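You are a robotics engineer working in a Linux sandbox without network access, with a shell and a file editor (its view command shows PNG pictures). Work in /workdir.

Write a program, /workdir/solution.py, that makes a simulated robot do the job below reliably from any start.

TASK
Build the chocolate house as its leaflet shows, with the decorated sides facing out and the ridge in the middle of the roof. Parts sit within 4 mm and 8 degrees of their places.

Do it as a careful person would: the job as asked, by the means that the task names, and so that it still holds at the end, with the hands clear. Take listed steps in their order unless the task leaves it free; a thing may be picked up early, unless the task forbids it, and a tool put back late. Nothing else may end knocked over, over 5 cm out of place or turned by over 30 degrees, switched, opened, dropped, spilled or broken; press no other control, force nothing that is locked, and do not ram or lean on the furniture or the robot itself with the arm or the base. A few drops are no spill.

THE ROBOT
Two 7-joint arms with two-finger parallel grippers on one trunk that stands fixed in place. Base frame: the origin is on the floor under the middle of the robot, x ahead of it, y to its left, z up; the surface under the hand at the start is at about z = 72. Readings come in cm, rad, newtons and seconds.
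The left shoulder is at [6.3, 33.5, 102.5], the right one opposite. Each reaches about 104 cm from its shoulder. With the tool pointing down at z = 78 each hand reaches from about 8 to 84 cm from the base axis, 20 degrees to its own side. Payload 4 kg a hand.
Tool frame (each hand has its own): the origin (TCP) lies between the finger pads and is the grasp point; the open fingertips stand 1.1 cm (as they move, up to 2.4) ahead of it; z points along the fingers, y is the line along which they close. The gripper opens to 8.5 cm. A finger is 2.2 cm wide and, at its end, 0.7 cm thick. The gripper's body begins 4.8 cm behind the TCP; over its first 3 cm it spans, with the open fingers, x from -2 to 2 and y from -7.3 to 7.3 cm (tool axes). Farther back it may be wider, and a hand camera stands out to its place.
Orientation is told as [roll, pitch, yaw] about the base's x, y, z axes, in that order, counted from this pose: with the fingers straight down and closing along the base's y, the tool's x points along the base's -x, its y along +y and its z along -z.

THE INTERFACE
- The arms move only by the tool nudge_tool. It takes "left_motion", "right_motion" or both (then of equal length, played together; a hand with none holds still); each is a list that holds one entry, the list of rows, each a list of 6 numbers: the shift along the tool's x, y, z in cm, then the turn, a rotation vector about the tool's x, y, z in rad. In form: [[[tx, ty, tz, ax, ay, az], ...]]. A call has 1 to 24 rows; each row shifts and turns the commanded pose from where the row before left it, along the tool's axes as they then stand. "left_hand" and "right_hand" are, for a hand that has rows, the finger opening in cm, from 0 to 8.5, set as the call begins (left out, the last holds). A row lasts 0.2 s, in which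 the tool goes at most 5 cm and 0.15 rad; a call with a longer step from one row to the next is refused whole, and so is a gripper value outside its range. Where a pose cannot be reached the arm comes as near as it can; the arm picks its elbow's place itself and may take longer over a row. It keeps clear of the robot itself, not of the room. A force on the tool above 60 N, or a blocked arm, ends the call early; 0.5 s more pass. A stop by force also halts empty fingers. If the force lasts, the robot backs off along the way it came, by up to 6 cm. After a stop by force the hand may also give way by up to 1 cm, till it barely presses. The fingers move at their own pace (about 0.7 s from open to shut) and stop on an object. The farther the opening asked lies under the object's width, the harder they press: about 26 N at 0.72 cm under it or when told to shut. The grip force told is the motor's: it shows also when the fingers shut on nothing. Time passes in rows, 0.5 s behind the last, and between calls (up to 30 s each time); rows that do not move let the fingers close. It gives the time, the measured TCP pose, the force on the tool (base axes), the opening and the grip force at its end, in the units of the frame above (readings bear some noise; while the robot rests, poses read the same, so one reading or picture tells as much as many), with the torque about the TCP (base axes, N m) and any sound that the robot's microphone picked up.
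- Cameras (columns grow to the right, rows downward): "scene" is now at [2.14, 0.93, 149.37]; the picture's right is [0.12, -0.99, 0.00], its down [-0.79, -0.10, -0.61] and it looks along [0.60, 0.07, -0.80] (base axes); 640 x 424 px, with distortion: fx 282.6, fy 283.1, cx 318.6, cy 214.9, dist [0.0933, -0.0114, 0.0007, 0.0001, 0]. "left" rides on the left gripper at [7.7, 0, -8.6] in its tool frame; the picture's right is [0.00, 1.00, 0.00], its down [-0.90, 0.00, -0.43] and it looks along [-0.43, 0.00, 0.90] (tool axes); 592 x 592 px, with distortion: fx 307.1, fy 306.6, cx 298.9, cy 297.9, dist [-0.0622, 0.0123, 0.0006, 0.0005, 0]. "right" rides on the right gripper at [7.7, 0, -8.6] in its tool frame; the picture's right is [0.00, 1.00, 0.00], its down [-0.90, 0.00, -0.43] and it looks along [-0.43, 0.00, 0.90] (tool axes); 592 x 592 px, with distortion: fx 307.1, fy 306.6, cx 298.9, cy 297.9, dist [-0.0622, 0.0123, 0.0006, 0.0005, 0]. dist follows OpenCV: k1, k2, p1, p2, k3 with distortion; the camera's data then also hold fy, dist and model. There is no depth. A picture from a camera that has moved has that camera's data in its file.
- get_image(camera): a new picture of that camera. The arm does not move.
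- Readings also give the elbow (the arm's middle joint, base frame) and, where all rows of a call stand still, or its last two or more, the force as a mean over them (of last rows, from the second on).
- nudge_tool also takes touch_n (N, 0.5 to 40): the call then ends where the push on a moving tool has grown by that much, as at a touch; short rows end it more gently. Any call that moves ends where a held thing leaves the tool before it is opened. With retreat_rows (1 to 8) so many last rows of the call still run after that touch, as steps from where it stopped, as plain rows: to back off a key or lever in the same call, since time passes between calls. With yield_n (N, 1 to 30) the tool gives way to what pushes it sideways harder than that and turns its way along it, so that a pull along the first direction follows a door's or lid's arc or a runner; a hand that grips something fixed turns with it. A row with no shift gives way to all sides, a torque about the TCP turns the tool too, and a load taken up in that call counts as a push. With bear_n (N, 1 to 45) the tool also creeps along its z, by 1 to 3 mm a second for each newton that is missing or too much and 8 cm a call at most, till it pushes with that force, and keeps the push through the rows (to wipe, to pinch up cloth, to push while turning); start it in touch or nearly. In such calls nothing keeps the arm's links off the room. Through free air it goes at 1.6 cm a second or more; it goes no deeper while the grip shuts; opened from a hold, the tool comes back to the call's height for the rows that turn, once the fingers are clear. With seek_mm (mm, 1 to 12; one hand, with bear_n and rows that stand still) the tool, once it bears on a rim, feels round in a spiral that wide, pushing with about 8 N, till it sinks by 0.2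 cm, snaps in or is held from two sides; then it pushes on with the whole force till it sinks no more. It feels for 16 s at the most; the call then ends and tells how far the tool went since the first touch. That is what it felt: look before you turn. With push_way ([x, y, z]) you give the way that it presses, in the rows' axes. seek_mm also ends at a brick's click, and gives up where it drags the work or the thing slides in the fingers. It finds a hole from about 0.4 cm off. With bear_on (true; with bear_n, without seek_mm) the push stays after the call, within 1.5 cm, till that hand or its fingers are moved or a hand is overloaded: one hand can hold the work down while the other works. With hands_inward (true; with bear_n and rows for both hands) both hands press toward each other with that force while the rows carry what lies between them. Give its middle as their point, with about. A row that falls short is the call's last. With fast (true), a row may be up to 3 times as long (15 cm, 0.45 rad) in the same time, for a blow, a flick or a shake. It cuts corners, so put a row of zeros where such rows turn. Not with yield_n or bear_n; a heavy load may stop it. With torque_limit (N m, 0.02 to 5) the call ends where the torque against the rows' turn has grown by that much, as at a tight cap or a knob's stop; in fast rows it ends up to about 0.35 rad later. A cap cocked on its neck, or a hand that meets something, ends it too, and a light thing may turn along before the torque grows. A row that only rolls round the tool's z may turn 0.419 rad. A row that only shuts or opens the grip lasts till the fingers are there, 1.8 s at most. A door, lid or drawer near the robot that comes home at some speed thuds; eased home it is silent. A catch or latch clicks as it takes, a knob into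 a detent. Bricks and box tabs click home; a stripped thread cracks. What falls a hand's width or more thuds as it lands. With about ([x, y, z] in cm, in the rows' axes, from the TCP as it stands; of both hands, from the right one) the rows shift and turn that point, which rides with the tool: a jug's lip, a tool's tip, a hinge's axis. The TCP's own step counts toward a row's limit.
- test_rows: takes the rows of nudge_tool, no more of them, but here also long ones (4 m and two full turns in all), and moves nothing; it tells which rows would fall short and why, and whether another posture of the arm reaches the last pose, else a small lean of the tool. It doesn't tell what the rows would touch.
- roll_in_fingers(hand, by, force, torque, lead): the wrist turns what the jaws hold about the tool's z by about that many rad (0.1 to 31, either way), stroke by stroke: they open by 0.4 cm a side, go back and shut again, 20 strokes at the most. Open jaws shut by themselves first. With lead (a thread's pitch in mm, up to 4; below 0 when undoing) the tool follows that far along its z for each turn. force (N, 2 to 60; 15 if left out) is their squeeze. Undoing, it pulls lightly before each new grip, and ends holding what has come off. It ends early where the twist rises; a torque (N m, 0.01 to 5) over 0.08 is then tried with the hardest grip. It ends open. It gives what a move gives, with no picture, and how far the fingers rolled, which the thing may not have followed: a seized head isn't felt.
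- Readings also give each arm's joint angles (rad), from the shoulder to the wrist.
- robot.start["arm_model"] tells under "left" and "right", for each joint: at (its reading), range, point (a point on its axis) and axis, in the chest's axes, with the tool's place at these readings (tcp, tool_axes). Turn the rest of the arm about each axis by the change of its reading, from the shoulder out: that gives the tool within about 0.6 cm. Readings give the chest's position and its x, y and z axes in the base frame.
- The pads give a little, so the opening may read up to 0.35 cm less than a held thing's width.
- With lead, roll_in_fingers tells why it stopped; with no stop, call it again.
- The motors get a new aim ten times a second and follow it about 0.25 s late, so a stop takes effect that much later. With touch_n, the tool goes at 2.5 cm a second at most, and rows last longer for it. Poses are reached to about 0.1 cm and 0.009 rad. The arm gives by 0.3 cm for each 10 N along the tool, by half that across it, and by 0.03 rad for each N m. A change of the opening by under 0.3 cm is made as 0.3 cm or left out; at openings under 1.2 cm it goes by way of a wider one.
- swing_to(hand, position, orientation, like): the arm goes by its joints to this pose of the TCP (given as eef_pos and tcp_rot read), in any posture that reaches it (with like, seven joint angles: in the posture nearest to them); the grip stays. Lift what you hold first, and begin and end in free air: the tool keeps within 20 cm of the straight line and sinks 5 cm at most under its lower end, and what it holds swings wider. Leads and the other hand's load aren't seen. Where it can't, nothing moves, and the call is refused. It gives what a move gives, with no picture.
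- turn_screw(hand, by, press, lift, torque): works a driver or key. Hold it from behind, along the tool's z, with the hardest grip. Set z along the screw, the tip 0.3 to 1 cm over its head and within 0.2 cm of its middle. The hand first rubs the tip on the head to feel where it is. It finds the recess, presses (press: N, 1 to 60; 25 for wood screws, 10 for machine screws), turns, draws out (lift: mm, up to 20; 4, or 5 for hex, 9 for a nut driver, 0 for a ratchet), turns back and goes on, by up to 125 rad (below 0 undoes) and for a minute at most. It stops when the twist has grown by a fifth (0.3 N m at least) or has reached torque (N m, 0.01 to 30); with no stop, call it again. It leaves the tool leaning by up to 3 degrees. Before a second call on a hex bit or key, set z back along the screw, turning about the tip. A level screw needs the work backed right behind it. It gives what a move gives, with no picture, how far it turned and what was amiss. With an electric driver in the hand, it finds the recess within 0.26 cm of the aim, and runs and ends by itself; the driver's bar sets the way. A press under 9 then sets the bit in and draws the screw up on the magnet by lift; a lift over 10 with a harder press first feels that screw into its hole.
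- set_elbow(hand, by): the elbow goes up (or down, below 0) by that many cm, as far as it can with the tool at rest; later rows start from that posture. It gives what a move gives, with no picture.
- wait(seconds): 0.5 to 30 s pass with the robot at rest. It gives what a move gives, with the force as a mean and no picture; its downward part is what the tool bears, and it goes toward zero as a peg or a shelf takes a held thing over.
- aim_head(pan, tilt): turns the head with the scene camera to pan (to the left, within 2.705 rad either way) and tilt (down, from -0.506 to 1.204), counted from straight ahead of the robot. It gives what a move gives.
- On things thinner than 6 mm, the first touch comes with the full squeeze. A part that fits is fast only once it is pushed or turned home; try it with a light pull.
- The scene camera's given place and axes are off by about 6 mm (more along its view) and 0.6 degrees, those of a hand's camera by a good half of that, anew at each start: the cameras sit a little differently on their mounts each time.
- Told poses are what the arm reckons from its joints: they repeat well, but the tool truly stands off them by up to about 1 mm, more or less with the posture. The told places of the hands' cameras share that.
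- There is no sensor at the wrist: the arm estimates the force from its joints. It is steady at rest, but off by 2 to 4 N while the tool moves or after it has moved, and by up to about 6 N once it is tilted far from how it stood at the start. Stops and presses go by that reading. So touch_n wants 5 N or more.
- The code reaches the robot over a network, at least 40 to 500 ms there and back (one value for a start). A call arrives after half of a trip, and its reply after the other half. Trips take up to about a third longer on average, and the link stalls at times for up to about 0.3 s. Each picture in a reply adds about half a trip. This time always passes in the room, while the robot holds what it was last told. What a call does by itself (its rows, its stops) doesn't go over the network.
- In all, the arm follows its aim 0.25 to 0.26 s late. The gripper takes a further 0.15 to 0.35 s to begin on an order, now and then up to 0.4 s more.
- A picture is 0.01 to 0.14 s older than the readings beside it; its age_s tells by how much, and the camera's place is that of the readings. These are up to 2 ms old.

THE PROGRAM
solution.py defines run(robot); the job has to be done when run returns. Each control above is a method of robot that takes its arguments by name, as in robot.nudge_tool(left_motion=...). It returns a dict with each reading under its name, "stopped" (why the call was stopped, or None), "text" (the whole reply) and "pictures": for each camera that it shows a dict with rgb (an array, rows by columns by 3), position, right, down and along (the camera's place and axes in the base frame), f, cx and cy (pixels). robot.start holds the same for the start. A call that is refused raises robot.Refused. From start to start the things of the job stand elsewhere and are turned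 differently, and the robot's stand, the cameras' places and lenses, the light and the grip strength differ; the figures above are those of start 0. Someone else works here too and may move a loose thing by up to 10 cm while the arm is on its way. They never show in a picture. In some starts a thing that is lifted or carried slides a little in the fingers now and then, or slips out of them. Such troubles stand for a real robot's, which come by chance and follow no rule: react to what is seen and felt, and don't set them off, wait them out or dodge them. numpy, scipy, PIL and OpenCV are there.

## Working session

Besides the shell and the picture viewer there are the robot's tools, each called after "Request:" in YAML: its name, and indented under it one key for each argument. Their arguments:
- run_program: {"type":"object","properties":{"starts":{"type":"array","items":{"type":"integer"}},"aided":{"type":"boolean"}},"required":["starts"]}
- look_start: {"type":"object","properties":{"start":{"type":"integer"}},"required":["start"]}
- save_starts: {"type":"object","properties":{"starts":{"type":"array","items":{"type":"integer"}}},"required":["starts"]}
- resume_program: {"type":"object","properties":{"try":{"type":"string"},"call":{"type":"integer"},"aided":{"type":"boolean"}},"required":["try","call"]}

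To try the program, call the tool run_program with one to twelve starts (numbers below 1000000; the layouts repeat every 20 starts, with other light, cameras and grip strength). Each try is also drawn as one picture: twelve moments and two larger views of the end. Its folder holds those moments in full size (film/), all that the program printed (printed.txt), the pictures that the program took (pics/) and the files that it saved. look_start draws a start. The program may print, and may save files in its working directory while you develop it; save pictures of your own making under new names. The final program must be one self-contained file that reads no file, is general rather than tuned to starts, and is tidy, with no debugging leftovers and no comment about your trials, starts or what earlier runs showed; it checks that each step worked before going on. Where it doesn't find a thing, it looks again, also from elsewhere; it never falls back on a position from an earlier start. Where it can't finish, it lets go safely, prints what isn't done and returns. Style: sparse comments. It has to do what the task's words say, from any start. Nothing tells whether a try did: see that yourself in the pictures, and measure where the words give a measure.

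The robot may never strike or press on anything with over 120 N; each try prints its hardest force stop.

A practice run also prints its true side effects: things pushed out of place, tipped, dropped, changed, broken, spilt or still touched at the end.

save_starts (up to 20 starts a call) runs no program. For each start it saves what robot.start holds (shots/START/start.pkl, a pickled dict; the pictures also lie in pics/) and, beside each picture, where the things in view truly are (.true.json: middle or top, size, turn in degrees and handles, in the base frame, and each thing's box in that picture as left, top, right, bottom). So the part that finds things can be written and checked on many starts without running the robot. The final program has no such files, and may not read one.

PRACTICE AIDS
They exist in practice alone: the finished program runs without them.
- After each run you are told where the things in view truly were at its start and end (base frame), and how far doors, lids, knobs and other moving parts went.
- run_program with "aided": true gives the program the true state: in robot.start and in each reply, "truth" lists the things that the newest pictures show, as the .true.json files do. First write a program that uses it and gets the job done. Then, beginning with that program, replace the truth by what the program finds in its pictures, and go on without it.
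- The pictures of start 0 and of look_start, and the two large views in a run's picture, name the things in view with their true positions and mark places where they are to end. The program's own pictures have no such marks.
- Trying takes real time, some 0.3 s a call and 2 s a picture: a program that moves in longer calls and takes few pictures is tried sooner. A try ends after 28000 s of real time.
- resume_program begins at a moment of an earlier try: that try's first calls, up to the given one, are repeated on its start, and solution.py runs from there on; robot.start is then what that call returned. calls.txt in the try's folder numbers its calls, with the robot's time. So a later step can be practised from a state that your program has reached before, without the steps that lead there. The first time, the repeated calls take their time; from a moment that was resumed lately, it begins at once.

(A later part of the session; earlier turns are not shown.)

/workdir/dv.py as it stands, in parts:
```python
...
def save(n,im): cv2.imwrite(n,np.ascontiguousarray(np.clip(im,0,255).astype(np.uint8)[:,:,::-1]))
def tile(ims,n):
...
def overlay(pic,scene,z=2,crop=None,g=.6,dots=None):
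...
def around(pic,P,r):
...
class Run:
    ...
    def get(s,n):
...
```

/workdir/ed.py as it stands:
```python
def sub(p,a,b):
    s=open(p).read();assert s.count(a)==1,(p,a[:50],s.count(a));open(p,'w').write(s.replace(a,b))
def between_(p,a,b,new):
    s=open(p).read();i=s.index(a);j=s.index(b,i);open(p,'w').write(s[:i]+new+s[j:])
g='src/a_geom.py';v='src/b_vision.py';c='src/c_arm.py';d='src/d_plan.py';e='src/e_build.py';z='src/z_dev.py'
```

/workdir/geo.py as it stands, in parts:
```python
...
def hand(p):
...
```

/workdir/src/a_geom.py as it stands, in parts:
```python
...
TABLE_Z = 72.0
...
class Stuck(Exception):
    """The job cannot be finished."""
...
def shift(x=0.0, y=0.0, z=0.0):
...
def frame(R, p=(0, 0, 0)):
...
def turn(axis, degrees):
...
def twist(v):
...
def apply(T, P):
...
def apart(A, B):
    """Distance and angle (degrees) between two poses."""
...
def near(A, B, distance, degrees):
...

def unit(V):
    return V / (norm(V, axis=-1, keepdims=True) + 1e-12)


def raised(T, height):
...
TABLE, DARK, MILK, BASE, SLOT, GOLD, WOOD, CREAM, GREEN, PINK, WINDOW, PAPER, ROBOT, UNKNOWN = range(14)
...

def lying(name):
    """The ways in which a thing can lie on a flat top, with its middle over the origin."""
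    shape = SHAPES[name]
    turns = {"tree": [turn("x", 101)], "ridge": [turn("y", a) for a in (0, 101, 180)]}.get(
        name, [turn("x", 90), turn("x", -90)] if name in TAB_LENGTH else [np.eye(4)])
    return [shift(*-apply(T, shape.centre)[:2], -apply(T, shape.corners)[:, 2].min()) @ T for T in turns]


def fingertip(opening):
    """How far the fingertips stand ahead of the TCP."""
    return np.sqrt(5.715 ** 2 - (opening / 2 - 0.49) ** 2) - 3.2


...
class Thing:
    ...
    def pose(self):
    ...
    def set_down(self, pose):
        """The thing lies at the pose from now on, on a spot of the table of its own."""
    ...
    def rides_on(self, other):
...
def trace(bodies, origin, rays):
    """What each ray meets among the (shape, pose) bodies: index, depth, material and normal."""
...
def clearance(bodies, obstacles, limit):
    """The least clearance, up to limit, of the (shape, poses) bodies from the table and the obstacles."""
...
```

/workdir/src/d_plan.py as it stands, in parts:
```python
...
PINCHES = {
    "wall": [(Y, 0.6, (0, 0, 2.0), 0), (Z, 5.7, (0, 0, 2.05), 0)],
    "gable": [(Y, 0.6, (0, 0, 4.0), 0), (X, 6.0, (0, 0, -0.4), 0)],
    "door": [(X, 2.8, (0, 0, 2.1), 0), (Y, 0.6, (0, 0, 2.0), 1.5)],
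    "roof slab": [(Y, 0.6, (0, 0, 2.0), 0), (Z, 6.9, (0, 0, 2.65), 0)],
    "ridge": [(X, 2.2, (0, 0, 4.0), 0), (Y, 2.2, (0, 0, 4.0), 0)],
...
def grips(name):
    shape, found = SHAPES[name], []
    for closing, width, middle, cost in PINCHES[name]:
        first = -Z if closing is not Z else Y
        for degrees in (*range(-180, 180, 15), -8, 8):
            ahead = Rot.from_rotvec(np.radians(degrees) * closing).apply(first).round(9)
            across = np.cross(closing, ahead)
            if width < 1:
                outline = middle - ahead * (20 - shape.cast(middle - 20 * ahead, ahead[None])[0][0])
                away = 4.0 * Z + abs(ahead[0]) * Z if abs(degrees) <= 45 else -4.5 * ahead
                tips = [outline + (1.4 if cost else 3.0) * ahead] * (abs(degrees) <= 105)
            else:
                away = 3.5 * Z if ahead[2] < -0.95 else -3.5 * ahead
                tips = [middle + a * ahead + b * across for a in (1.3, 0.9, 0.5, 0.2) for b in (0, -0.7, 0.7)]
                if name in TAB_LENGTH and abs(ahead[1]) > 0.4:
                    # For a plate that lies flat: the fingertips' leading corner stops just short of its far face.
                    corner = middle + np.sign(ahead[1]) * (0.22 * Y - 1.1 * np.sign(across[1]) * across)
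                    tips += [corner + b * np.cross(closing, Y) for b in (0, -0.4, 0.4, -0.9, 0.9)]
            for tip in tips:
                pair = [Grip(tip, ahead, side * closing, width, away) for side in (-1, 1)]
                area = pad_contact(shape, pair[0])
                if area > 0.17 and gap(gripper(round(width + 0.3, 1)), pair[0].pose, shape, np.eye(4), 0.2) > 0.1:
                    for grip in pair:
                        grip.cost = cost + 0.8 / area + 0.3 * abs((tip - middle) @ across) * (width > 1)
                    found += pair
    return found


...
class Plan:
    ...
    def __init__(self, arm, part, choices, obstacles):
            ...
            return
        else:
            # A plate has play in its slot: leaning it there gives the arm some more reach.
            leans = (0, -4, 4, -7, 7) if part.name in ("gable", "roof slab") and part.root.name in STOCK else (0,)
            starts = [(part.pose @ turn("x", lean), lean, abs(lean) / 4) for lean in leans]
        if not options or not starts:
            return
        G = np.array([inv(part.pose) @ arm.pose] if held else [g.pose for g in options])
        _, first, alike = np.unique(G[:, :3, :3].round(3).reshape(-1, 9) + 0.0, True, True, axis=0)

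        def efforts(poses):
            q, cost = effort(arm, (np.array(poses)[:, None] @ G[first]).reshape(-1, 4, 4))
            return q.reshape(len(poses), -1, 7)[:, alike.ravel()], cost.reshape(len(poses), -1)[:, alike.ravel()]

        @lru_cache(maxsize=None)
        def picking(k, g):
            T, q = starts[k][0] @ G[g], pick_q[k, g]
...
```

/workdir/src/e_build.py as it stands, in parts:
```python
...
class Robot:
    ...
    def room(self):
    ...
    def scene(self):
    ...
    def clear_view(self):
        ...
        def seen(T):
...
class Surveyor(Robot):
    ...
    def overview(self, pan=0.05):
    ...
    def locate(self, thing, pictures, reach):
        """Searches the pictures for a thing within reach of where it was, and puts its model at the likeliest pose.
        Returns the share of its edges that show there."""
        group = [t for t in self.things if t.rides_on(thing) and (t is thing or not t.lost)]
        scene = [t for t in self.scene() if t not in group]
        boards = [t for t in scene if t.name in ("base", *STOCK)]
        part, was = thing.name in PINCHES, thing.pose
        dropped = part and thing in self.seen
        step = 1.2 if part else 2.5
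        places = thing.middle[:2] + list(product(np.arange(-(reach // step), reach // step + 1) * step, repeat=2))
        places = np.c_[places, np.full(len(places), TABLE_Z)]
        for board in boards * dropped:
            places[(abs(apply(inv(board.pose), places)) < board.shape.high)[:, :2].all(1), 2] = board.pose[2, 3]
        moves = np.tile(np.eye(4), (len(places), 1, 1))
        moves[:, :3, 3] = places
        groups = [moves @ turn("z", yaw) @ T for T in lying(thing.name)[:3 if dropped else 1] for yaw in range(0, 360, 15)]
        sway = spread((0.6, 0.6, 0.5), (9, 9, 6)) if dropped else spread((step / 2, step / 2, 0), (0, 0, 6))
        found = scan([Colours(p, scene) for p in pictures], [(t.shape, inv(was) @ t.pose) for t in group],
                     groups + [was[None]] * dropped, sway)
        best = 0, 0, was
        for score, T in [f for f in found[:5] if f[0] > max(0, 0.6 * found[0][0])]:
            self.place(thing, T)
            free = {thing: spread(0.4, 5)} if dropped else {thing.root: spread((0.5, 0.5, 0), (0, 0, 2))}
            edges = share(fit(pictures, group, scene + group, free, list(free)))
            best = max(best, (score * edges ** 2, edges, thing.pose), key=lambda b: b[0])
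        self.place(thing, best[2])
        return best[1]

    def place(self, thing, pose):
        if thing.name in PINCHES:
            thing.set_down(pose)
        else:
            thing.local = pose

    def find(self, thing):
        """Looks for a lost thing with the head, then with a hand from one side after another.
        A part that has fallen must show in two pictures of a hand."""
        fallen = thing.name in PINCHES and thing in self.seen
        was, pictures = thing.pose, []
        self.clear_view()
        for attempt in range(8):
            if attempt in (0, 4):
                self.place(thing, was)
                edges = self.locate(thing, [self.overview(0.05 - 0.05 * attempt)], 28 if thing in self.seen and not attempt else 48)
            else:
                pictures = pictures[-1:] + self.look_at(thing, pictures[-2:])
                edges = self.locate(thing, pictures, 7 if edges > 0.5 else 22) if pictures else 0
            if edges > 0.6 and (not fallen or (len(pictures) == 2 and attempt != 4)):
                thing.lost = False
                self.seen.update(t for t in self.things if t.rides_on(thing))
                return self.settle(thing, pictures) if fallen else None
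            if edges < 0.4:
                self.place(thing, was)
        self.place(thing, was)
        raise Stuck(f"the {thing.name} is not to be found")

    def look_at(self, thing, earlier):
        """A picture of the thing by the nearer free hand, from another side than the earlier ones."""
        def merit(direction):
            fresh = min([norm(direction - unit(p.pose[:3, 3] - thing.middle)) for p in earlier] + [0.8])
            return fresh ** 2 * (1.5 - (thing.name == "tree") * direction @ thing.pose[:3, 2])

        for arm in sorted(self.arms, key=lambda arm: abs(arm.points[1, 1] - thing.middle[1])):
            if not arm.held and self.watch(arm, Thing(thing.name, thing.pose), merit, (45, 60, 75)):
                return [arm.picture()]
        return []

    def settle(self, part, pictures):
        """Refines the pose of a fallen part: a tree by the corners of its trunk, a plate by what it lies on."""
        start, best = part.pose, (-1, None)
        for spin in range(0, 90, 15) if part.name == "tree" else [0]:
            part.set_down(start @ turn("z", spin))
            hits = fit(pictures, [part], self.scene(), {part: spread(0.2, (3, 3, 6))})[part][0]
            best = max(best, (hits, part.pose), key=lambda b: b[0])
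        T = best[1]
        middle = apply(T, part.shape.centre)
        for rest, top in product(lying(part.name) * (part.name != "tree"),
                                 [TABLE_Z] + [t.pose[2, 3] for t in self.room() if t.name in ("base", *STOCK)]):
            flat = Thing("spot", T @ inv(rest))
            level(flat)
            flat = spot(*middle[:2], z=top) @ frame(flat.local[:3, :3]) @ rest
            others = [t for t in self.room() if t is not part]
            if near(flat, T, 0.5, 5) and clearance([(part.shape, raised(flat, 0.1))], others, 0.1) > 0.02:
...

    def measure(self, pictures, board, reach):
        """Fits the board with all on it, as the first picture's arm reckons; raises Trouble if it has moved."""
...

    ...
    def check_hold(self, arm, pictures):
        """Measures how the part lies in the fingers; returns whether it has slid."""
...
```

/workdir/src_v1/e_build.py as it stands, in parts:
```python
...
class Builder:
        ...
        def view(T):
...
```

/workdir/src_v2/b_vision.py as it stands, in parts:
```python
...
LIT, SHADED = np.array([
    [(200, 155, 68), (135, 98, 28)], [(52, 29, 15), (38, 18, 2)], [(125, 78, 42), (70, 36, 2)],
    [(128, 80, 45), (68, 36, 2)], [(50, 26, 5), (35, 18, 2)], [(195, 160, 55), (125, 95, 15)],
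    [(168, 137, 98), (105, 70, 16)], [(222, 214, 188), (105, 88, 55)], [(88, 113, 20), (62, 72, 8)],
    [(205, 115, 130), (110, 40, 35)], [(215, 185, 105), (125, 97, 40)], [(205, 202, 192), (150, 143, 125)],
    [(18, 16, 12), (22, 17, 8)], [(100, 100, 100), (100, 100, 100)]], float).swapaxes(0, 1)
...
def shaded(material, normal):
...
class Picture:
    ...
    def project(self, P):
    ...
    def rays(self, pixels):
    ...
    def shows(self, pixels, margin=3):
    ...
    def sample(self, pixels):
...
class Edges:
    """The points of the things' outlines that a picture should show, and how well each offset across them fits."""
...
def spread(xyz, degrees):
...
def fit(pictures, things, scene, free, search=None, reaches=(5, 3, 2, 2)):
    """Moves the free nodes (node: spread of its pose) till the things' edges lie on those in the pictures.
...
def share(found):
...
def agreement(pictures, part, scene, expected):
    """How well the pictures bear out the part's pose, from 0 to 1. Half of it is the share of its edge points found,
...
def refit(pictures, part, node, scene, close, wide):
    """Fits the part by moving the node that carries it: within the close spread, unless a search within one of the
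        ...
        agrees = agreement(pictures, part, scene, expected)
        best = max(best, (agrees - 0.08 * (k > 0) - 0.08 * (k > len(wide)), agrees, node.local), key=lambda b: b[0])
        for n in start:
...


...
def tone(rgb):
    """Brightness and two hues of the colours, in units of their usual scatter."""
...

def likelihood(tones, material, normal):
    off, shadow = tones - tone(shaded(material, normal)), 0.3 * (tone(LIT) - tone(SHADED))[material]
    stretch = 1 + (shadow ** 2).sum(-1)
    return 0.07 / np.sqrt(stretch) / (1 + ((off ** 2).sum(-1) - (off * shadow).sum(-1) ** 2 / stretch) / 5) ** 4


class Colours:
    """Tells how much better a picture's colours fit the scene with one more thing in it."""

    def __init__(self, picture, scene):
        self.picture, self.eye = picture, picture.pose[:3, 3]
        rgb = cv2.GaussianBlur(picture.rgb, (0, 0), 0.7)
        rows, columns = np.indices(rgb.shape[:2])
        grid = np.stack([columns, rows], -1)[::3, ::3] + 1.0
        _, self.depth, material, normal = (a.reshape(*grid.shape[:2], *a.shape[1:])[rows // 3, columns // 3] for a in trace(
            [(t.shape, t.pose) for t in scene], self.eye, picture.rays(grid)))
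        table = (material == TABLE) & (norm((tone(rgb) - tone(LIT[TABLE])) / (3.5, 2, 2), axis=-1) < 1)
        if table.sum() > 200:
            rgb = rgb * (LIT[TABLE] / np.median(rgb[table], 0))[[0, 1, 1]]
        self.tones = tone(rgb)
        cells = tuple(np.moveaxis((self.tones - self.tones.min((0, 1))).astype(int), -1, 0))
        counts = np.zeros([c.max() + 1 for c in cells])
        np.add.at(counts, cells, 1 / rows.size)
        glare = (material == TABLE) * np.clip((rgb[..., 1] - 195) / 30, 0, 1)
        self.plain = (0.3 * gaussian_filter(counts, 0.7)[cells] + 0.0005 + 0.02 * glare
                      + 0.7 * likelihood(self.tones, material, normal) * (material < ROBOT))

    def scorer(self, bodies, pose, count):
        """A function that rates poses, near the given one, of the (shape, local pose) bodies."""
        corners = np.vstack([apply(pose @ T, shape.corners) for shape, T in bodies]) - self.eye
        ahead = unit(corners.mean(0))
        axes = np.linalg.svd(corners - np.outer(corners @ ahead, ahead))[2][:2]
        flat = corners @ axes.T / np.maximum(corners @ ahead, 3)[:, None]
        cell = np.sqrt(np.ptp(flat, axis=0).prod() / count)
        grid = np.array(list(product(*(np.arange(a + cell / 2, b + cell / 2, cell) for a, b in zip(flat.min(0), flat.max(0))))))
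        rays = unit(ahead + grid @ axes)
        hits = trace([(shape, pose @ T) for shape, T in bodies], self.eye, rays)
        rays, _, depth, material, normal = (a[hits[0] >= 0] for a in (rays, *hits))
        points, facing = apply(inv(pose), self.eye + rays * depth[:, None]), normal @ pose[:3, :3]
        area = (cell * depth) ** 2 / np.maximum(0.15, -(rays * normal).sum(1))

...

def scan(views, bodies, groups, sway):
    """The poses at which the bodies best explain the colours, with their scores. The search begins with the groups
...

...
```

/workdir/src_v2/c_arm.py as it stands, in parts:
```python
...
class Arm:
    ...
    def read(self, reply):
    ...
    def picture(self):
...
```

```bash
cd /workdir && grep -E "^\[(201|205|208) " runs/012_start22/log.txt | grep -v nudge | sed -E 's/ +/ /g' | cut -c1-150 | head -30; cat > g21.py <<'E'
from dv import *
import sys
ims=[]
for a in sys.argv[1:]:
    name,n=a.split(':');r=Run(name);k=r.get(int(n));b,arm,pics=k['b'],k['arm'],k['pictures'];part=arm.held
    P=part.middle
    for stage in (0,1):
        for p in pics:
            R=int(5*p.focal[0]/norm(p.pose[:3,3]-P))
            ims.append(cv2.resize(overlay(p,[part,arm.hand] if 0 else None,380/2/R,around(p,P,R),.6,Edges(p,[part],b.scene())),(380,380)))
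        print(agreement(pics,part,b.scene(),0),[len(Edges(p,[part],b.scene()).pixels) for p in pics])
        if not stage: b.check_hold(arm,pics)
save('v/a.png',tile(ims,4))
E
python3 g21.py 012_start22:306 012_start22:317
```

```text
[201 422s] fit#305 [67, 68] 0.72 base 713/889 wall 26/78 wall 103/156 gable 58/77 gable 47/104 | base [-0.02 -0.04 0.01] [-0.4 0.1 0. ]; slack [ 0.13 
[201 422s] fit#307 [67, 68] 0.52 door 11/13 | pads [0.01 0. 0. ] [-0. -0. 0.]; slack [-0.01 -0. -0. ] [-0. 0. 0.]
[201 422s] fit#308 [67, 68] 0.50 door 12/16 | pads [ 0.03 0. -0.03] [ 0. -0.5 0. ]
[201 422s] fit#309 [67, 68] 0.52 door 11/13 | pads [ 0. -0. 0.01] [ 0. -0. 0.]; slack [-0. 0.01 0. ] [-0. 0. 0.]
[201 422s] fit#310 [67, 68] 0.52 door 13/17 | pads [ 0.07 0. -0.04] [-0. -1.5 0. ]
[201 422s] fit#311 [67, 68] 0.57 door 13/15 | pads [-0. -0. 0.02] [-0. -0. 0.]; slack [ 0. 0. -0.] [-0. 0. 0.]
[201 422s] fit#312 [67, 68] 0.60 door 15/17 | pads [ 0.12 0. -0.07] [-0. -2.6 -0. ]
[201 422s] fit#313 [67, 68] 0.58 door 14/16 | pads [-0. -0. 0.02] [-0. -0.2 0. ]; slack [-0. 0. 0.] [-0. 0. 0.]
[201 422s] REFIT 0.61 door [0.01 0. 0. ] [-0. -0. 0.] TRUE off [-0.03 -0. -0.1 ] yaw 108.0/108 tilt 0/0
[201 422s] HOLD#306 [0.01 0. 0. ] [-0. -0. 0.] TRUE off [-0.03 -0. -0.1 ] yaw 108.0/108 tilt 0/0
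[205 426s] fit#316 [69, 70] 0.74 base 650/732 wall 31/79 wall 79/155 gable 49/66 gable 26/86 | base [0.02 0.01 0.04] [-0.1 0. 0. ]; slack [ 0.05 0.01 
[205 426s] fit#318 [69, 70] 0.22 door 4/10 | pads [-0. 0.01 -0.02] [-0. 0. 0.]; slack [ 0. -0.02 -0.01] [-0. -0. -0.]
[205 426s] fit#319 [69, 70] 0.44 door 7/8 | pads [-0.16 -0. -0.08] [ 0. 0.5 -0. ]
[205 426s] fit#320 [69, 70] 0.33 door 6/10 | pads [-0.01 -0. 0. ] [ 0. -0. -0.]; slack [0.01 0. 0. ] [-0. -0. -0.]
[205 426s] fit#321 [69, 70] 0.19 door 3/8 | pads [-1.39 -0. -0.3 ] [ 0. -4.3 -0. ]
[205 426s] fit#322 [69, 70] 0.31 door 5/8 | pads [-0.01 0. -0.04] [-0. -0. -0.]; slack [ 0. -0. -0.] [-0. -0. -0.]
[205 426s] fit#323 [69, 70] 0.18 door 3/9 | pads [-1.21 -0. -0.34] [ 0. -9.5 -0. ]
[205 426s] fit#324 [69, 70] 0.24 door 4/9 | pads [ 0.02 0. -0.01] [-0. 1.2 0. ]; slack [-0. -0. -0.] [-0. -0. -0.]
[205 426s] fit#325 [69, 70] 0.07 door 1/6 | pads [-0.41 -0. -0.09] [ 0. -0.5 -0. ]
[205 426s] fit#326 [69, 70] 0.31 door 4/5 | pads [0.05 0. 0.01] [-0. 0.1 0. ]; slack [-0.03 0. -0. ] [-0. -0. -0.]
[205 426s] fit#327 [69, 70] 0.15 door 2/5 | pads [-0.49 -0. -0.11] [ 0. -0.2 -0. ]
[205 426s] fit#328 [69, 70] 0.23 door 3/5 | pads [-0.03 -0. -0. ] [ 0. -0. -0.]; slack [0.01 0. 0. ] [-0. -0. -0.]
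[205 426s] fit#329 [69, 70] 0.21 door 6/21 | pads [ 0.29 -0.04 0.2 ] [ 0. -0.7 -0. ]
[205 426s] fit#330 [69, 70] 0.07 door 1/6 | pads [-0.01 0. -0. ] [-0. -0. 0.]; slack [-0. 0. 0.] [-0. -0. -0.]
[205 426s] fit#331 [69, 70] 0.29 door 4/6 | pads [-0.46 -0. -0.06] [ 0. 0.4 -0. ]
[205 426s] fit#332 [69, 70] 0.23 door 3/5 | pads [-0.01 -0. -0. ] [ 0. 0. -0.]; slack [ 0. -0. 0.] [-0. -0. -0.]
[205 426s] fit#333 [69, 70] 0.17 door 2/4 | pads [-0.61 -0. -0.14] [ 0. -0. -0.]
[205 426s] fit#334 [69, 70] 0.15 door 2/5 | pads [-0.01 -0. -0. ] [ 0. 0. -0.]; slack [ 0.01 -0. 0. ] [-0. -0. -0.]
[205 426s] fit#335 [69, 70] 0.21 door 3/6 | pads [0.01 0.02 0.05] [ 0. -0. 0.]
[205 426s] fit#336 [69, 70] 0.15 door 3/12 | pads [0. 0.01 0.01] [ 0. -0. 0.]; slack [-0. 0. 0.] [-0. -0. -0.]
0.6062199330467201 [0, 13]
0.606207290733898 [0, 13]
0.42231327430187293 [0, 10]
0.5012797765331422 [0, 11]
```

View /workdir/v/a.png

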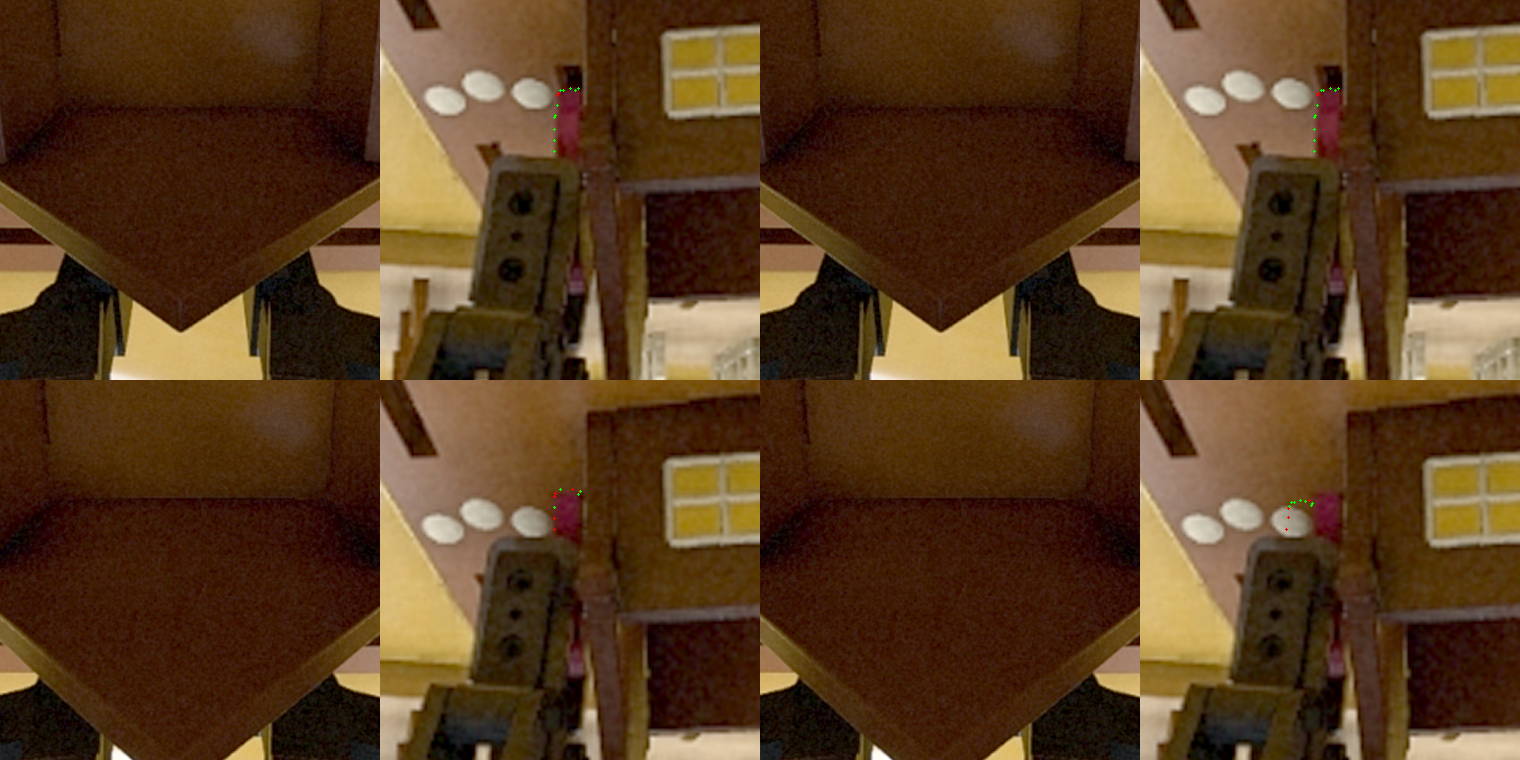

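```bash
cd /workdir && cat > g22.py <<'E'
from dv import *
import re
r=Run('012_start27');k=r.get(214);p=k['pictures'][0];ims=[overlay(p,k['b'].room(),4,around(p,(58,-12,73),55),.7)]
r=Run('012_start20');k=r.get(71);p=k['pictures'][0];ims+=[overlay(p,k['b'].room(),4,around(p,(70,5,73),55),.7)]
r=Run('012_start23');k=r.get(75);p=k['pictures'][0];ims+=[overlay(p,k['b'].room(),4,around(p,(56,-5,73),55),.7)]
save('v/a.png',tile(ims,3))
for name,n,P in (('012_start27',214,(64.7,-22.1,72.6)),('012_start20',71,(63.9,-7.1,73.6)),('012_start23',75,(49.7,-18.2,73.6))):
    p=Run(name).get(n)['pictures'][0];print(name,'head',p.sample(p.project(np.array([[P]],float)))[0,0])
for name in ['012_start21','012_start22','012_start24','012_start25','009_start16']:
    r=Run(name);L=open(r.dir+'/log.txt').read().split('\n')
    for i in [i for i,l in enumerate(L) if 'FOUND' in l][5:]:
        k=r.get(int(re.search(r'#(\d+)',[l for l in L[:i] if 'LOCATE#' in l][-1]).group(1)));b,t=k['b'],k['thing'];b.locate(t,k['pictures'],k['reach'])
        for p in k['pictures']:
            c=p.project(t.middle);px=c+np.array(list(product(range(-70,70,2),repeat=2)),float);px=px[p.shows(px)]
            sc=b.scene()+[t];idx,_,m,n=trace([(x.shape,x.pose) for x in sc],p.pose[:3,3],p.rays(px));col=p.sample(px[None])[0];o=[]
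            for mm in np.unique(m[idx==len(sc)-1]).tolist()+[TABLE,BASE,WOOD]:
                for up in (1,0):
                    s=(m==mm)&((n[:,2]>.8)==up)&((idx==len(sc)-1)|(mm in (TABLE,BASE,WOOD)))
                    if s.sum()>40 and (up or mm not in(BASE,WOOD)):o.append('%d%s%s'%(mm,'su'[up],np.median(col[s],0).astype(int)))
            print(name[-2:],t.name,*o)
E
python3 g22.py
```

```text
012_start27 head [63.22 45.26 44.41]
012_start20 head [65.43 52.15 46.82]
012_start23 head [62.73 45.02 28.96]
21 ridge 7u[234 214 180] 7s[212 188 152] 0u[206 151  64]
21 ridge 1s[46 26  5] 7u[250 230 195] 7s[211 187 149] 0u[216 160  74]
21 tree 1u[47 25  8] 1s[52 34  5] 8u[115 146  53] 8s[68 82 15] 0u[210 156  68] 6u[175 140 100]
21 tree 1u[35 14  3] 8u[ 84 109  30] 8s[75 94 15] 0u[164 118  42] 6u[138 105  64]
22 wall 1u[55 34 26] 10u[208 172 100] 3u[112  71  42]
22 wall 1u[53 23 10] 1s[40 16  3] 10u[213 174 109] 0u[197 154  71] 3u[121  69  25]
24 wall 1u[60 35 24] 1s[80 58 32] 0u[164 125  49] 3u[133  80  40] 6u[192 162 115]
24 wall 1u[85 70 65] 1s[43 25  1] 0u[150 112  35] 6u[208 172 119]
24 gable 1u[64 41 32] 1s[76 53 31] 0u[168 129  56] 6u[194 163 117]
24 gable 1u[76 60 54] 1s[77 56 31] 0u[180 139  60] 6u[197 165 119]
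25 wall 1u[52 34 29] 1s[44 26 12] 0u[144 113  44] 3u[106  66  38] 6u[138 116  84]
25 wall 1u[60 43 39] 1s[40 23  3] 0u[166 131  58] 3u[120  76  43] 6u[141 118  80]
16 door 9u[210 129 152] 0u[205 167  82] 3u[114  72  46]
16 door 9u[210 135 156] 9s[74 26 34] 0u[205 167  84] 3u[114  76  51]
```

View /workdir/v/a.png

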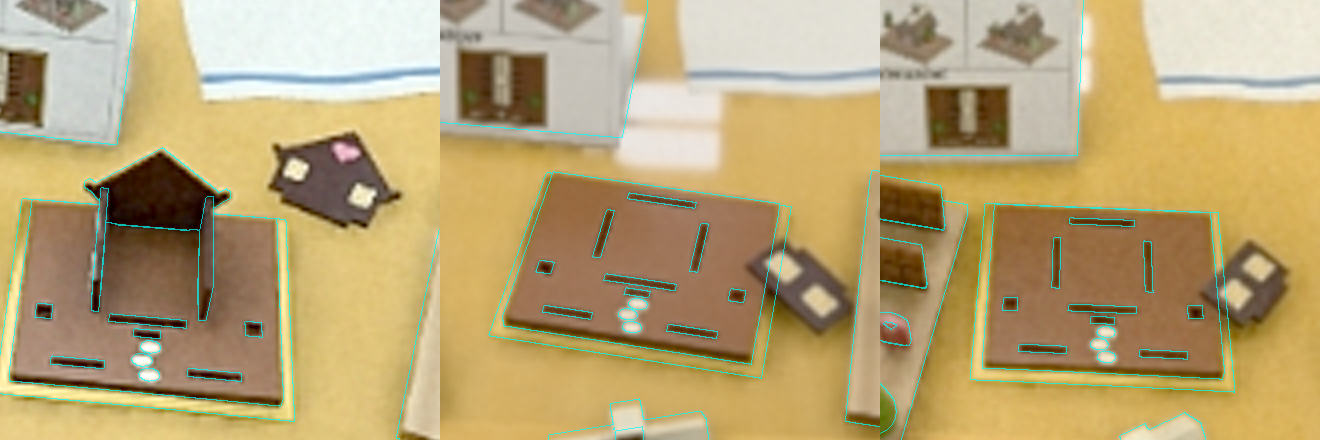

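```bash
cd /workdir && cat b1.py | head -40; cat > e1.py <<'E'
from ed import *
between_(v,'def likelihood(','def scan(','''def likelihood(tones, material, normal):
    """How likely the tones are for the material, which may lie in shadow or mirror the lamps."""
    shadow, total = 0.3 * (tone(LIT) - tone(SHADED))[material], 0
    stretch = 1 + (shadow ** 2).sum(-1)
    for weight, gloss in ((0.05, 0), (0.015, 0.012), (0.01, 0.04)):
        off = tones - tone(255 * ((shaded(material, normal) / 255) ** 2.2 + gloss) ** (1 / 2.2))
        total = total + weight / (1 + ((off ** 2).sum(-1) - (off * shadow).sum(-1) ** 2 / stretch) / 5) ** 4
    return total / np.sqrt(stretch)


class Colours:
    """Tells how much better a picture's colours fit the scene with one more thing in it."""

    def __init__(self, picture, scene):
        self.picture, self.eye = picture, picture.pose[:3, 3]
        rgb = cv2.GaussianBlur(picture.rgb, (0, 0), 0.7)
        rows, columns = np.indices(rgb.shape[:2])
        grid = np.stack([columns, rows], -1)[::3, ::3] + 1.0
        _, self.depth, material, normal = (a.reshape(*grid.shape[:2], *a.shape[1:])[rows // 3, columns // 3] for a in trace(
            [(t.shape, t.pose) for t in scene], self.eye, picture.rays(grid)))
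        table = (material == TABLE) & (norm((tone(rgb) - tone(LIT[TABLE])) / (3.5, 2, 2), axis=-1) < 1)
        if table.sum() > 200:
            rgb = rgb * (LIT[TABLE] / np.median(rgb[table], 0))[[0, 1, 1]]
        self.tones = tone(rgb)
        cells = tuple(np.moveaxis((self.tones - self.tones.min((0, 1))).astype(int), -1, 0))
        counts = np.zeros([c.max() + 1 for c in cells])
        np.add.at(counts, cells, 1 / rows.size)
        glare = (material == TABLE) * np.clip((rgb[..., 1] - 195) / 30, 0, 1)
        self.plain = (0.3 * gaussian_filter(counts, 0.7)[cells] + 0.0005 + 0.02 * glare + 0.015 * (material == PAPER)
                      + 0.7 * likelihood(self.tones, material, normal) * (material < ROBOT))
        self.gains, self.known = np.zeros((len(LIT), 3, *rows.shape), np.float32), set()

    def scorer(self, bodies, pose, count):
        """A function that rates poses, near the given one, of the (shape, local pose) bodies."""
        corners = np.vstack([apply(pose @ T, shape.corners) for shape, T in bodies]) - self.eye
        ahead = unit(corners.mean(0))
        axes = np.linalg.svd(corners - np.outer(corners @ ahead, ahead), False)[2][:2]
        flat = corners @ axes.T / np.maximum(corners @ ahead, 3)[:, None]
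        cell = np.sqrt(np.ptp(flat, axis=0).prod() / count)
        grid = np.stack(np.meshgrid(*(np.arange(a + cell / 2, b + cell / 2, cell) for a, b in zip(flat.min(0), flat.max(0)))), -1)
        rays = unit(ahead + grid.reshape(-1, 2) @ axes)
        hits = trace([(shape, pose @ T) for shape, T in bodies], self.eye, rays)
        rays, _, depth, material, normal = (a[hits[0] >= 0] for a in (rays, *hits))
        points, facing = apply(inv(pose), self.eye + rays * depth[:, None]), normal @ pose[:3, :3]
        area = (cell * depth) ** 2 / np.maximum(0.15, -(rays * normal).sum(1))
        for kind, up in product(set(material) - self.known, range(3)):
            self.gains[kind, up] = np.log(0.12 + 0.88 * likelihood(self.tones, kind, up / 2 * Z) / self.plain).clip(None, 2.5)
        self.known.update(material)

        def score(poses):
            turned = poses[:, :3, :3].transpose(0, 2, 1)
            P, N = points @ turned + poses[:, None, :3, 3], facing @ turned
            pixels, distance = self.picture.project(P), norm(P - self.eye, axis=2)
            shown = self.picture.shows(pixels, 0)
            at = tuple(np.moveaxis(np.rint(pixels * shown[..., None]).astype(int)[..., ::-1], -1, 0))
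            weight = area * np.maximum(0, ((self.eye - P) * N).sum(2)) / distance * (shown & (distance < self.depth[at] + 0.6))
            gain = self.gains[(material, np.rint(2 * N[..., 2].clip(0, 1)).astype(int), *at)]
            return (weight * gain * ((self.eye[2] - TABLE_Z) / distance) ** 2).sum(1)

        return score


def rating(views, bodies, pose):
    return sum(view.scorer(bodies, pose, 2500)(pose[None])[0] for view in views)


''')
between_(g,'def lying(name):','def fingertip','''def postures(shape, fallen):
    """Ways in which a thing can be on a flat top, with its middle over the origin."""
    ups = [up for up in product((-1, 0, 1), repeat=3) if 0 < np.abs(up).sum() < 3] if fallen else [Z]
    turns = [frame(Rot.align_vectors(Z, unit(np.array(up)))[0].as_matrix()) for up in ups]
    return [shift(*-apply(T, shape.centre)[:2], -apply(T, shape.corners)[:, 2].min()) @ T for T in turns]


''')
between_(e,'        groups = [moves @ turn("z", yaw)','    def place(self','''        groups = [moves @ turn("z", yaw) @ T for T in postures(thing.shape, dropped) for yaw in range(0, 360, 15)]
        sway = spread((0.6, 0.6, 0.5), (9, 9, 6)) if dropped else spread((step / 2, step / 2, 0), (0, 0, 6))
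        views, bodies = [Colours(p, scene) for p in pictures], [(t.shape, inv(was) @ t.pose) for t in group]
        found = scan(views, bodies, groups + [was[None]] * dropped, sway)

        def judge(T):
            self.place(thing, T)
            free = {thing: spread(0.4, 5)} if dropped else {thing.root: spread((0.5, 0.5, 0), (0, 0, 2))}
            edges = share(fit(pictures, group, scene + group, free, list(free)))
            if dropped and len(pictures) > 1 and clearance([(thing.shape, raised(thing.pose, 0.5))], boards, 0.1) <= 0:
                edges /= 2
            score = rating(views, bodies, thing.pose) * edges ** 2
            return (score, edges, thing.pose) if score > 0 else (0, 0, was)

        best = max([(0, 0, was)] + [judge(T) for score, T in found[:6] if score > max(0, 0.6 * found[0][0])], key=first)
        if dropped and best[0]:
            middle = shift(*thing.shape.centre)
            best = max([best] + [judge(best[2] @ middle @ turn(axis, 180) @ inv(middle)) for axis in "xyz"], key=first)
        self.place(thing, best[2])
        return best[1]

''')
between_(e,'    def find(self','    def look_at','''    def find(self, thing):
        """Looks for a lost thing with the head, then with a hand from one side after another.
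        A part that has fallen must show in three pictures of a hand."""
        fallen = thing.name in PINCHES and thing in self.seen
        was = raised(thing.pose, fallen * min(0, TABLE_Z + 4 - thing.middle[2]))
        for pan, reach in ((0.05, 22 if thing in self.seen else 48), (-0.15, 48)):
            self.clear_view()
            self.place(thing, was)
            edges, pictures = self.locate(thing, [self.overview(pan)], reach), []
            for looks_left in range(5, -1, -1):
                if edges > 0.6 and len(pictures) >= 3 * fallen:
                    thing.lost = False
                    self.seen.update(t for t in self.things if t.rides_on(thing))
                    return self.settle(thing, pictures) if fallen else None
                if edges < 0.4:
                    self.place(thing, was)
                if looks_left:
                    pictures = pictures[-2:] + self.look_at(thing, pictures)
                    edges = self.locate(thing, pictures, 5 if edges > 0.5 else 16) if pictures else 0
        self.place(thing, was)
        raise Stuck(f"the {thing.name} is not to be found")

''')
between_(e,'    def settle(self','    def measure(','''    def settle(self, part, pictures):
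        """Refines the pose of a fallen part, a tree's by the corners of its trunk, and rests it on what is under it."""
        start, best = part.pose, (-1, None)
        for spin in range(0, 90, 9) if part.name == "tree" else [0]:
            part.set_down(start @ turn("z", spin))
            hits = fit(pictures, [part], self.scene(), {part: spread(0.2, 3)})[part][0]
            best = max(best, (hits, part.pose), key=first)
        others = [t for t in self.room() if t is not part]
        clear = [height for height in np.arange(-0.3, 0.35, 0.04)
                 if clearance([(part.shape, raised(best[1], height + 0.04))], others, 0.1) > 0.02]
        part.set_down(raised(best[1], clear[0] if clear and clear[0] > -0.3 else 0))

''')
sub(g,'''def unit(V):''','''def first(items):
    return items[0]


def unit(V):''')
sub(d,'_, first, alike = np.unique','_, kinds, alike = np.unique');sub(d,'G[first]','G[kinds]')
sub(d,'first = -Z if closing is not Z else Y','zero = -Z if closing is not Z else Y');sub(d,'.apply(first)','.apply(zero)')
sub(v,'node.local), key=lambda b: b[0])','node.local), key=first)')
E
python3 e1.py && cat > b3.py <<'E'
# locate benchmark on recorded searches for fallen parts
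from dv import *
import re,sys
def job(name):
    r=Run(name);L=open(r.dir+'/log.txt').read().split('\n');out=[];on=0
    for l in L:
        if 'MOUNT' in l: on=1
        if on and 'LOCATE#' in l:
            n=int(re.search(r'#(\d+)',l).group(1));k=r.get(n);b,t=k['b'],k['thing']
            if t.name not in PINCHES or not t.lost: continue
            was=[x for x in r.truth[k['pictures'][-1].idx] if x['name'].endswith(t.name) and not any(norm(o.middle-x['centre'])<.6 for o in b.room())]
            t0=time.time();e=b.locate(t,k['pictures'],min(k['reach'],22))
            s='%s#%d %s n%d%s e%.2f '%(name[-2:],n,t.name,len(k['pictures']),'H'*(k['pictures'][0].rgb.shape[0]<500),e)
            if was: x=was[0];s+='off %s yaw %d/%.0f tilt %d/%.0f'%(t.middle-x['centre'],x['yaw'],np.degrees(np.arctan2(t.pose[1,0],t.pose[0,0])),x['tilt'],np.degrees(np.arccos(np.clip(t.pose[2,2],-1,1))))
            else: s+='unseen %s'%t.middle
            out.append(s+' %.0fs'%(time.time()-t0))
    return out
if __name__=='__main__':
    from multiprocessing import Pool
    with Pool(2) as p:
        for o in p.imap(job,sys.argv[1:]): print('\n'.join(o))
E
OMP_NUM_THREADS=1 OPENBLAS_NUM_THREADS=1 python3 b3.py 009_start16 012_start2{0,1,2,3,4,5,6,7}
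```

```text
# benchmark of check_hold on logged pictures
from dv import *
import sys
_r=refit
def refit(*a):
    Builder.agrees=_r(*a);return Builder.agrees
import dv;dv.refit=refit
rng=np.random.default_rng(1)
for name in sys.argv[1:]:
    r=Run(name);holds=[n for n,(t,_) in r.snaps.items() if t=='hold'];last=None;cnt=0;out=[]
    for n in holds:
        k=r.get(n);b,arm,pics=k['b'],k['arm'],k['pictures'];part=arm.held;pads=part.parent
        key=(len(b.built),);cnt=cnt+1 if key==last else 0;last=key
        if cnt>1: continue
        tr=[x for p in pics for x in r.truth.get(p.idx,[]) if x['name'].endswith(part.name)]
        if not tr: continue
        c=min(tr,key=lambda x:norm(x['centre']-part.middle))['centre']
        was=pads.local;e0=part.middle-c;t=time.time();slid=b.check_hold(arm,pics);a=b.agrees;e1=part.middle-c;good=pads.local;G=part.pose
        res=[]
        for j in range(3):
            v=rng.normal(size=2);v=v/norm(v)*rng.uniform(.3,1.3)
            pads.local=good@twist([v[0],0,v[1],0,np.radians(rng.normal()*5),0]);b.check_hold(arm,pics)
            d,ang=apart(G,part.pose);res.append('%.2f/%.0f(%.2f)'%(d,ang,b.agrees) if d>.2 or ang>3 else '.')
        print(name[-2:],n,part.name,'a %.2f'%a,'err %.2f>%.2f'%(norm(e0),norm(e1)),'SLID'*slid,*res,flush=True)
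16#232 door n1H e0.89 off [-0.98  0.43  1.35] yaw -168/30 tilt 90/114 8s
16#240 door n1 e0.90 off [-0.12  0.21 -0.02] yaw -168/-168 tilt 90/89 2s
16#248 door n2 e0.90 off [-0.1   0.15 -0.15] yaw -168/-168 tilt 90/90 4s
20#71 wall n1H e0.92 off [-0.46  0.15  0.54] yaw 47/49 tilt 83/83 8s
20#78 wall n1 e0.00 off [21.18 28.22 -0.56] yaw 47/-118 tilt 83/98 2s
20#85 wall n2 e0.00 off [19.41 27.43  1.8 ] yaw 47/79 tilt 83/104 3s
21#439 ridge n1H e0.95 off [-0.59  0.01  1.22] yaw -6/-5 tilt 0/1 7s
21#447 ridge n1 e0.94 off [-0.03  0.05  0.03] yaw -6/-6 tilt 0/0 2s
21#455 ridge n2 e0.92 off [-0.06  0.05 -0.08] yaw -6/174 tilt 0/1 4s
21#508 tree n1H e0.83 off [ 0.64  0.31 -1.17] yaw 56/174 tilt 102/62 7s
21#512 tree n1 e0.85 off [ 0.01 -0.03 -0.21] yaw 56/-165 tilt 102/101 2s
21#518 tree n2 e0.87 off [ 0.    0.09 -0.05] yaw 56/50 tilt 102/101 4s
22#107 wall n1H e0.96 off [-1.    0.02  1.63] yaw 3/3 tilt 90/90 8s
22#113 wall n1 e0.79 off [-0.02  0.1   0.02] yaw 3/3 tilt 90/93 2s
22#119 wall n2 e0.82 off [-0.03  0.11  0.05] yaw 3/3 tilt 90/92 4s
23#75 wall n1H e0.95 off [-0.65  0.19  0.95] yaw -36/-36 tilt 79/86 8s
23#79 wall n1 e0.00 off [18.7  30.75  0.65] yaw -36/46 tilt 79/121 8s
23#85 wall n2 e0.00 off [16.9  25.62  0.62] yaw -36/-101 tilt 79/102 3s
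23#93 wall n2 e0.81 off [ 0.51  0.29 -0.08] yaw -36/143 tilt 79/99 16s
24#112 wall n1H e0.93 off [-0.15  0.05  0.05] yaw -128/-128 tilt 90/93 8s
24#120 wall n1 e0.78 off [ 0.3  -0.26  0.96] yaw -128/-131 tilt 90/52 2s
24#128 wall n2 e0.93 off [ 0.02  0.03 -0.08] yaw -128/-128 tilt 90/89 4s
24#277 gable n1H e0.89 off [ 0.4  -0.1  -0.41] yaw -41/-42 tilt 90/92 7s
24#285 gable n1 e0.83 off [ 0.02 -0.02 -0.11] yaw -41/-41 tilt 90/91 2s
24#293 gable n2 e0.90 off [ 0.07 -0.03 -0.05] yaw -41/-40 tilt 90/91 4s
24#365 door n1H e0.00 off [ 0.47 -1.13 10.97] yaw -25/-17 tilt 0/1 8s
24#368 door n1 e0.55 off [-1.26 -0.68  2.43] yaw -25/177 tilt 0/138 8s
24#371 door n2 e0.00 off [ 0.47 -1.13 10.97] yaw -25/-17 tilt 0/1 16s
24#374 door n2 e0.41 off [ 0.98 -2.36 -1.  ] yaw -25/-33 tilt 0/67 16s
24#376 door n1H e0.00 off [ 0.47 -1.13 10.97] yaw -25/-17 tilt 0/1 8s
24#379 door n2 e0.73 off [ 1.23 -0.46 -0.57] yaw -25/155 tilt 0/44 17s
24#382 door n2 e0.00 off [ 0.47 -1.13 10.97] yaw -25/-17 tilt 0/1 16s
24#385 door n2 e0.32 off [ 1.1  -2.23 -0.81] yaw -25/153 tilt 0/65 16s
25#107 wall n1H e0.94 off [-0.75  0.15  0.79] yaw 20/19 tilt 75/75 8s
25#115 wall n1 e0.86 off [-0.02 -0.01 -0.05] yaw 20/20 tilt 75/75 2s
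25#123 wall n2 e0.83 off [-0.01  0.01 -0.1 ] yaw 20/20 tilt 75/75 4s
26#69 wall n1H e0.89 off [-0.26  0.07  0.27] yaw 82/84 tilt 0/1 7s
26#77 wall n1 e0.45 off [ 0.38 -0.86  4.12] yaw 82/-23 tilt 0/85 2s
26#85 wall n2 e0.63 off [-0.59 -0.5   0.1 ] yaw 82/82 tilt 0/13 4s
26#93 wall n2 e0.93 off [ 0.11  0.04 -0.06] yaw 82/82 tilt 0/0 4s
27#214 gable n1H e0.95 off [-0.69  0.09  0.76] yaw -117/-117 tilt 90/89 7s
27#222 gable n1 e0.43 off [-10.59  15.78   1.82] yaw -117/-63 tilt 90/116 2s
27#230 gable n2 e0.84 off [-0.06 -0.15 -0.25] yaw -117/63 tilt 90/90 14s
27#238 gable n2 e0.96 off [-0.25 -0.02  0.  ] yaw -117/64 tilt 90/90 15s
27#245 gable n1H e0.94 off [-0.24  0.01  0.11] yaw -117/-116 tilt 90/89 8s
27#253 gable n2 e0.21 off [-10.77  14.29   2.38] yaw -117/44 tilt 90/71 4s
```

```bash
cd /workdir && cat > b1.py <<'E'
# benchmark of check_hold on logged pictures
from dv import *
import sys
def job(name):
    rng=np.random.default_rng(1)
    r=Run(name);holds=[n for n,(t,_) in r.snaps.items() if t=='hold'];last=None;cnt=0;out=[];N=Counter()
    for n in holds:
        k=r.get(n);b,arm,pics=k['b'],k['arm'],k['pictures'];part=arm.held;pads=part.parent
        key=(len(b.built),);cnt=cnt+1 if key==last else 0;last=key
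        if cnt>1: continue
        tr=[x for p in pics for x in r.truth.get(p.idx,[]) if x['name'].endswith(part.name)]
        if not tr: continue
        c=min(tr,key=lambda x:norm(x['centre']-part.middle))['centre']
        e0=norm(part.middle-c);b.check_hold(arm,pics);e1=norm(part.middle-c);good=pads.local;G=part.pose;N['n']+=1
        if e1>.3: out.append('%s:%d %s BAD %.2f>%.2f'%(name,n,part.name,e0,e1));continue
        for j in range(2):
            v=rng.normal(size=2);v=v/norm(v)*rng.uniform(.3,1.3)
            pads.local=good@twist([v[0],0,v[1],0,np.radians(rng.normal()*5),0]);b.check_hold(arm,pics)
            d,ang=apart(G,part.pose);N['p']+=1
            if d>.25 or ang>4: N[part.name]+=1
    return out,N
if __name__=='__main__':
    from multiprocessing import Pool
    T=Counter()
    with Pool(2) as p:
        for o,N in p.imap(job,sys.argv[1:]): T+=N;[print(x) for x in o]
    print(dict(T))
E
export OMP_NUM_THREADS=1 OPENBLAS_NUM_THREADS=1
time python3 b1.py 012_start22 012_start21 009_start14 009_start15 009_start18 009_start19
cat > e1.py <<'E'
from ed import *
between_(v,'def refit(','def coarse_search','''def refit(pictures, part, node, scene, close, wide):
    """Fits the part by moving the node that carries it: within the close spread, unless a search within one of the
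    wide ones agrees clearly better, in edges and in colours. Returns the agreement."""
    slacks = {p.slack: spread(0.07, 0) for p in pictures[1:]}
    start, best, views = {n: n.local for n in (node, *slacks)}, None, []
    expected = 0.9 * sum(len(Edges(p, [part], scene).pixels) for p in pictures)
    afar = [(shift(x, 0, z), wide[0]) for z in (1.0, 2.0, 0, -1.0) for x in (0, -1.0, 1.0) if x or z]
    for k, (offset, reach) in enumerate([(np.eye(4), reach) for reach in (close, *wide)] + afar):
        if k and best[1] > (0.78 if k <= len(wide) else 0.55):
            break
        node.local = node.local @ offset
        if k:
            fit(pictures, [part], scene, {node: reach}, [node], (5,))
        fit(pictures, [part], scene, {node: np.maximum(close, reach / 3), **slacks}, None, (3, 2, 2))
        agrees = agreement(pictures, part, scene, expected)
        value = agrees - 0.08 * (k > 0) - 0.08 * (k > len(wide))
        if not k:
            nearest = part.pose
        elif value > best[0] - 0.1 and not near(part.pose, nearest, 0.1, 1.5):
            views = views or [Colours(p, [t for t in scene if t is not part]) for p in pictures]
            new, old = (rating(views, [(part.shape, np.eye(4))], T) for T in (part.pose, nearest))
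            value += np.clip((new - old) / (max(abs(new), abs(old)) + 1), -1, 0.15)
        if not k or value > best[0]:
            best = value, agrees, node.local
        for n in start:
            n.local = start[n]
    node.local = best[2]
    return best[1]


''')
E
python3 e1.py; time python3 b1.py 012_start22 012_start21 009_start14 009_start15 009_start18 009_start19
```

```text
012_start22:780 roof slab BAD 0.06>0.45
012_start22:787 roof slab BAD 0.43>0.48
012_start22:964 fence BAD 0.27>0.31
009_start14:458 ridge BAD 0.22>0.31
009_start14:463 ridge BAD 0.33>0.34
009_start14:541 tree BAD 0.22>0.32
009_start15:161 gable BAD 0.45>0.31
{'n': 136, 'p': 258, 'gable': 4, 'door': 6, 'tree': 1, 'fence': 5, 'roof slab': 2}
012_start22:780 roof slab BAD 0.06>0.45
012_start22:787 roof slab BAD 0.43>0.48
012_start22:964 fence BAD 0.27>0.31
009_start14:458 ridge BAD 0.22>0.31
009_start14:463 ridge BAD 0.33>0.34
009_start15:161 gable BAD 0.45>0.31
{'n': 136, 'p': 260, 'door': 6, 'tree': 2, 'fence': 5, 'roof slab': 3, 'gable': 1}
real	1m27.485s
user	2m38.243s
sys	0m1.392s

real	3m21.339s
user	6m16.292s
sys	0m5.938s
```

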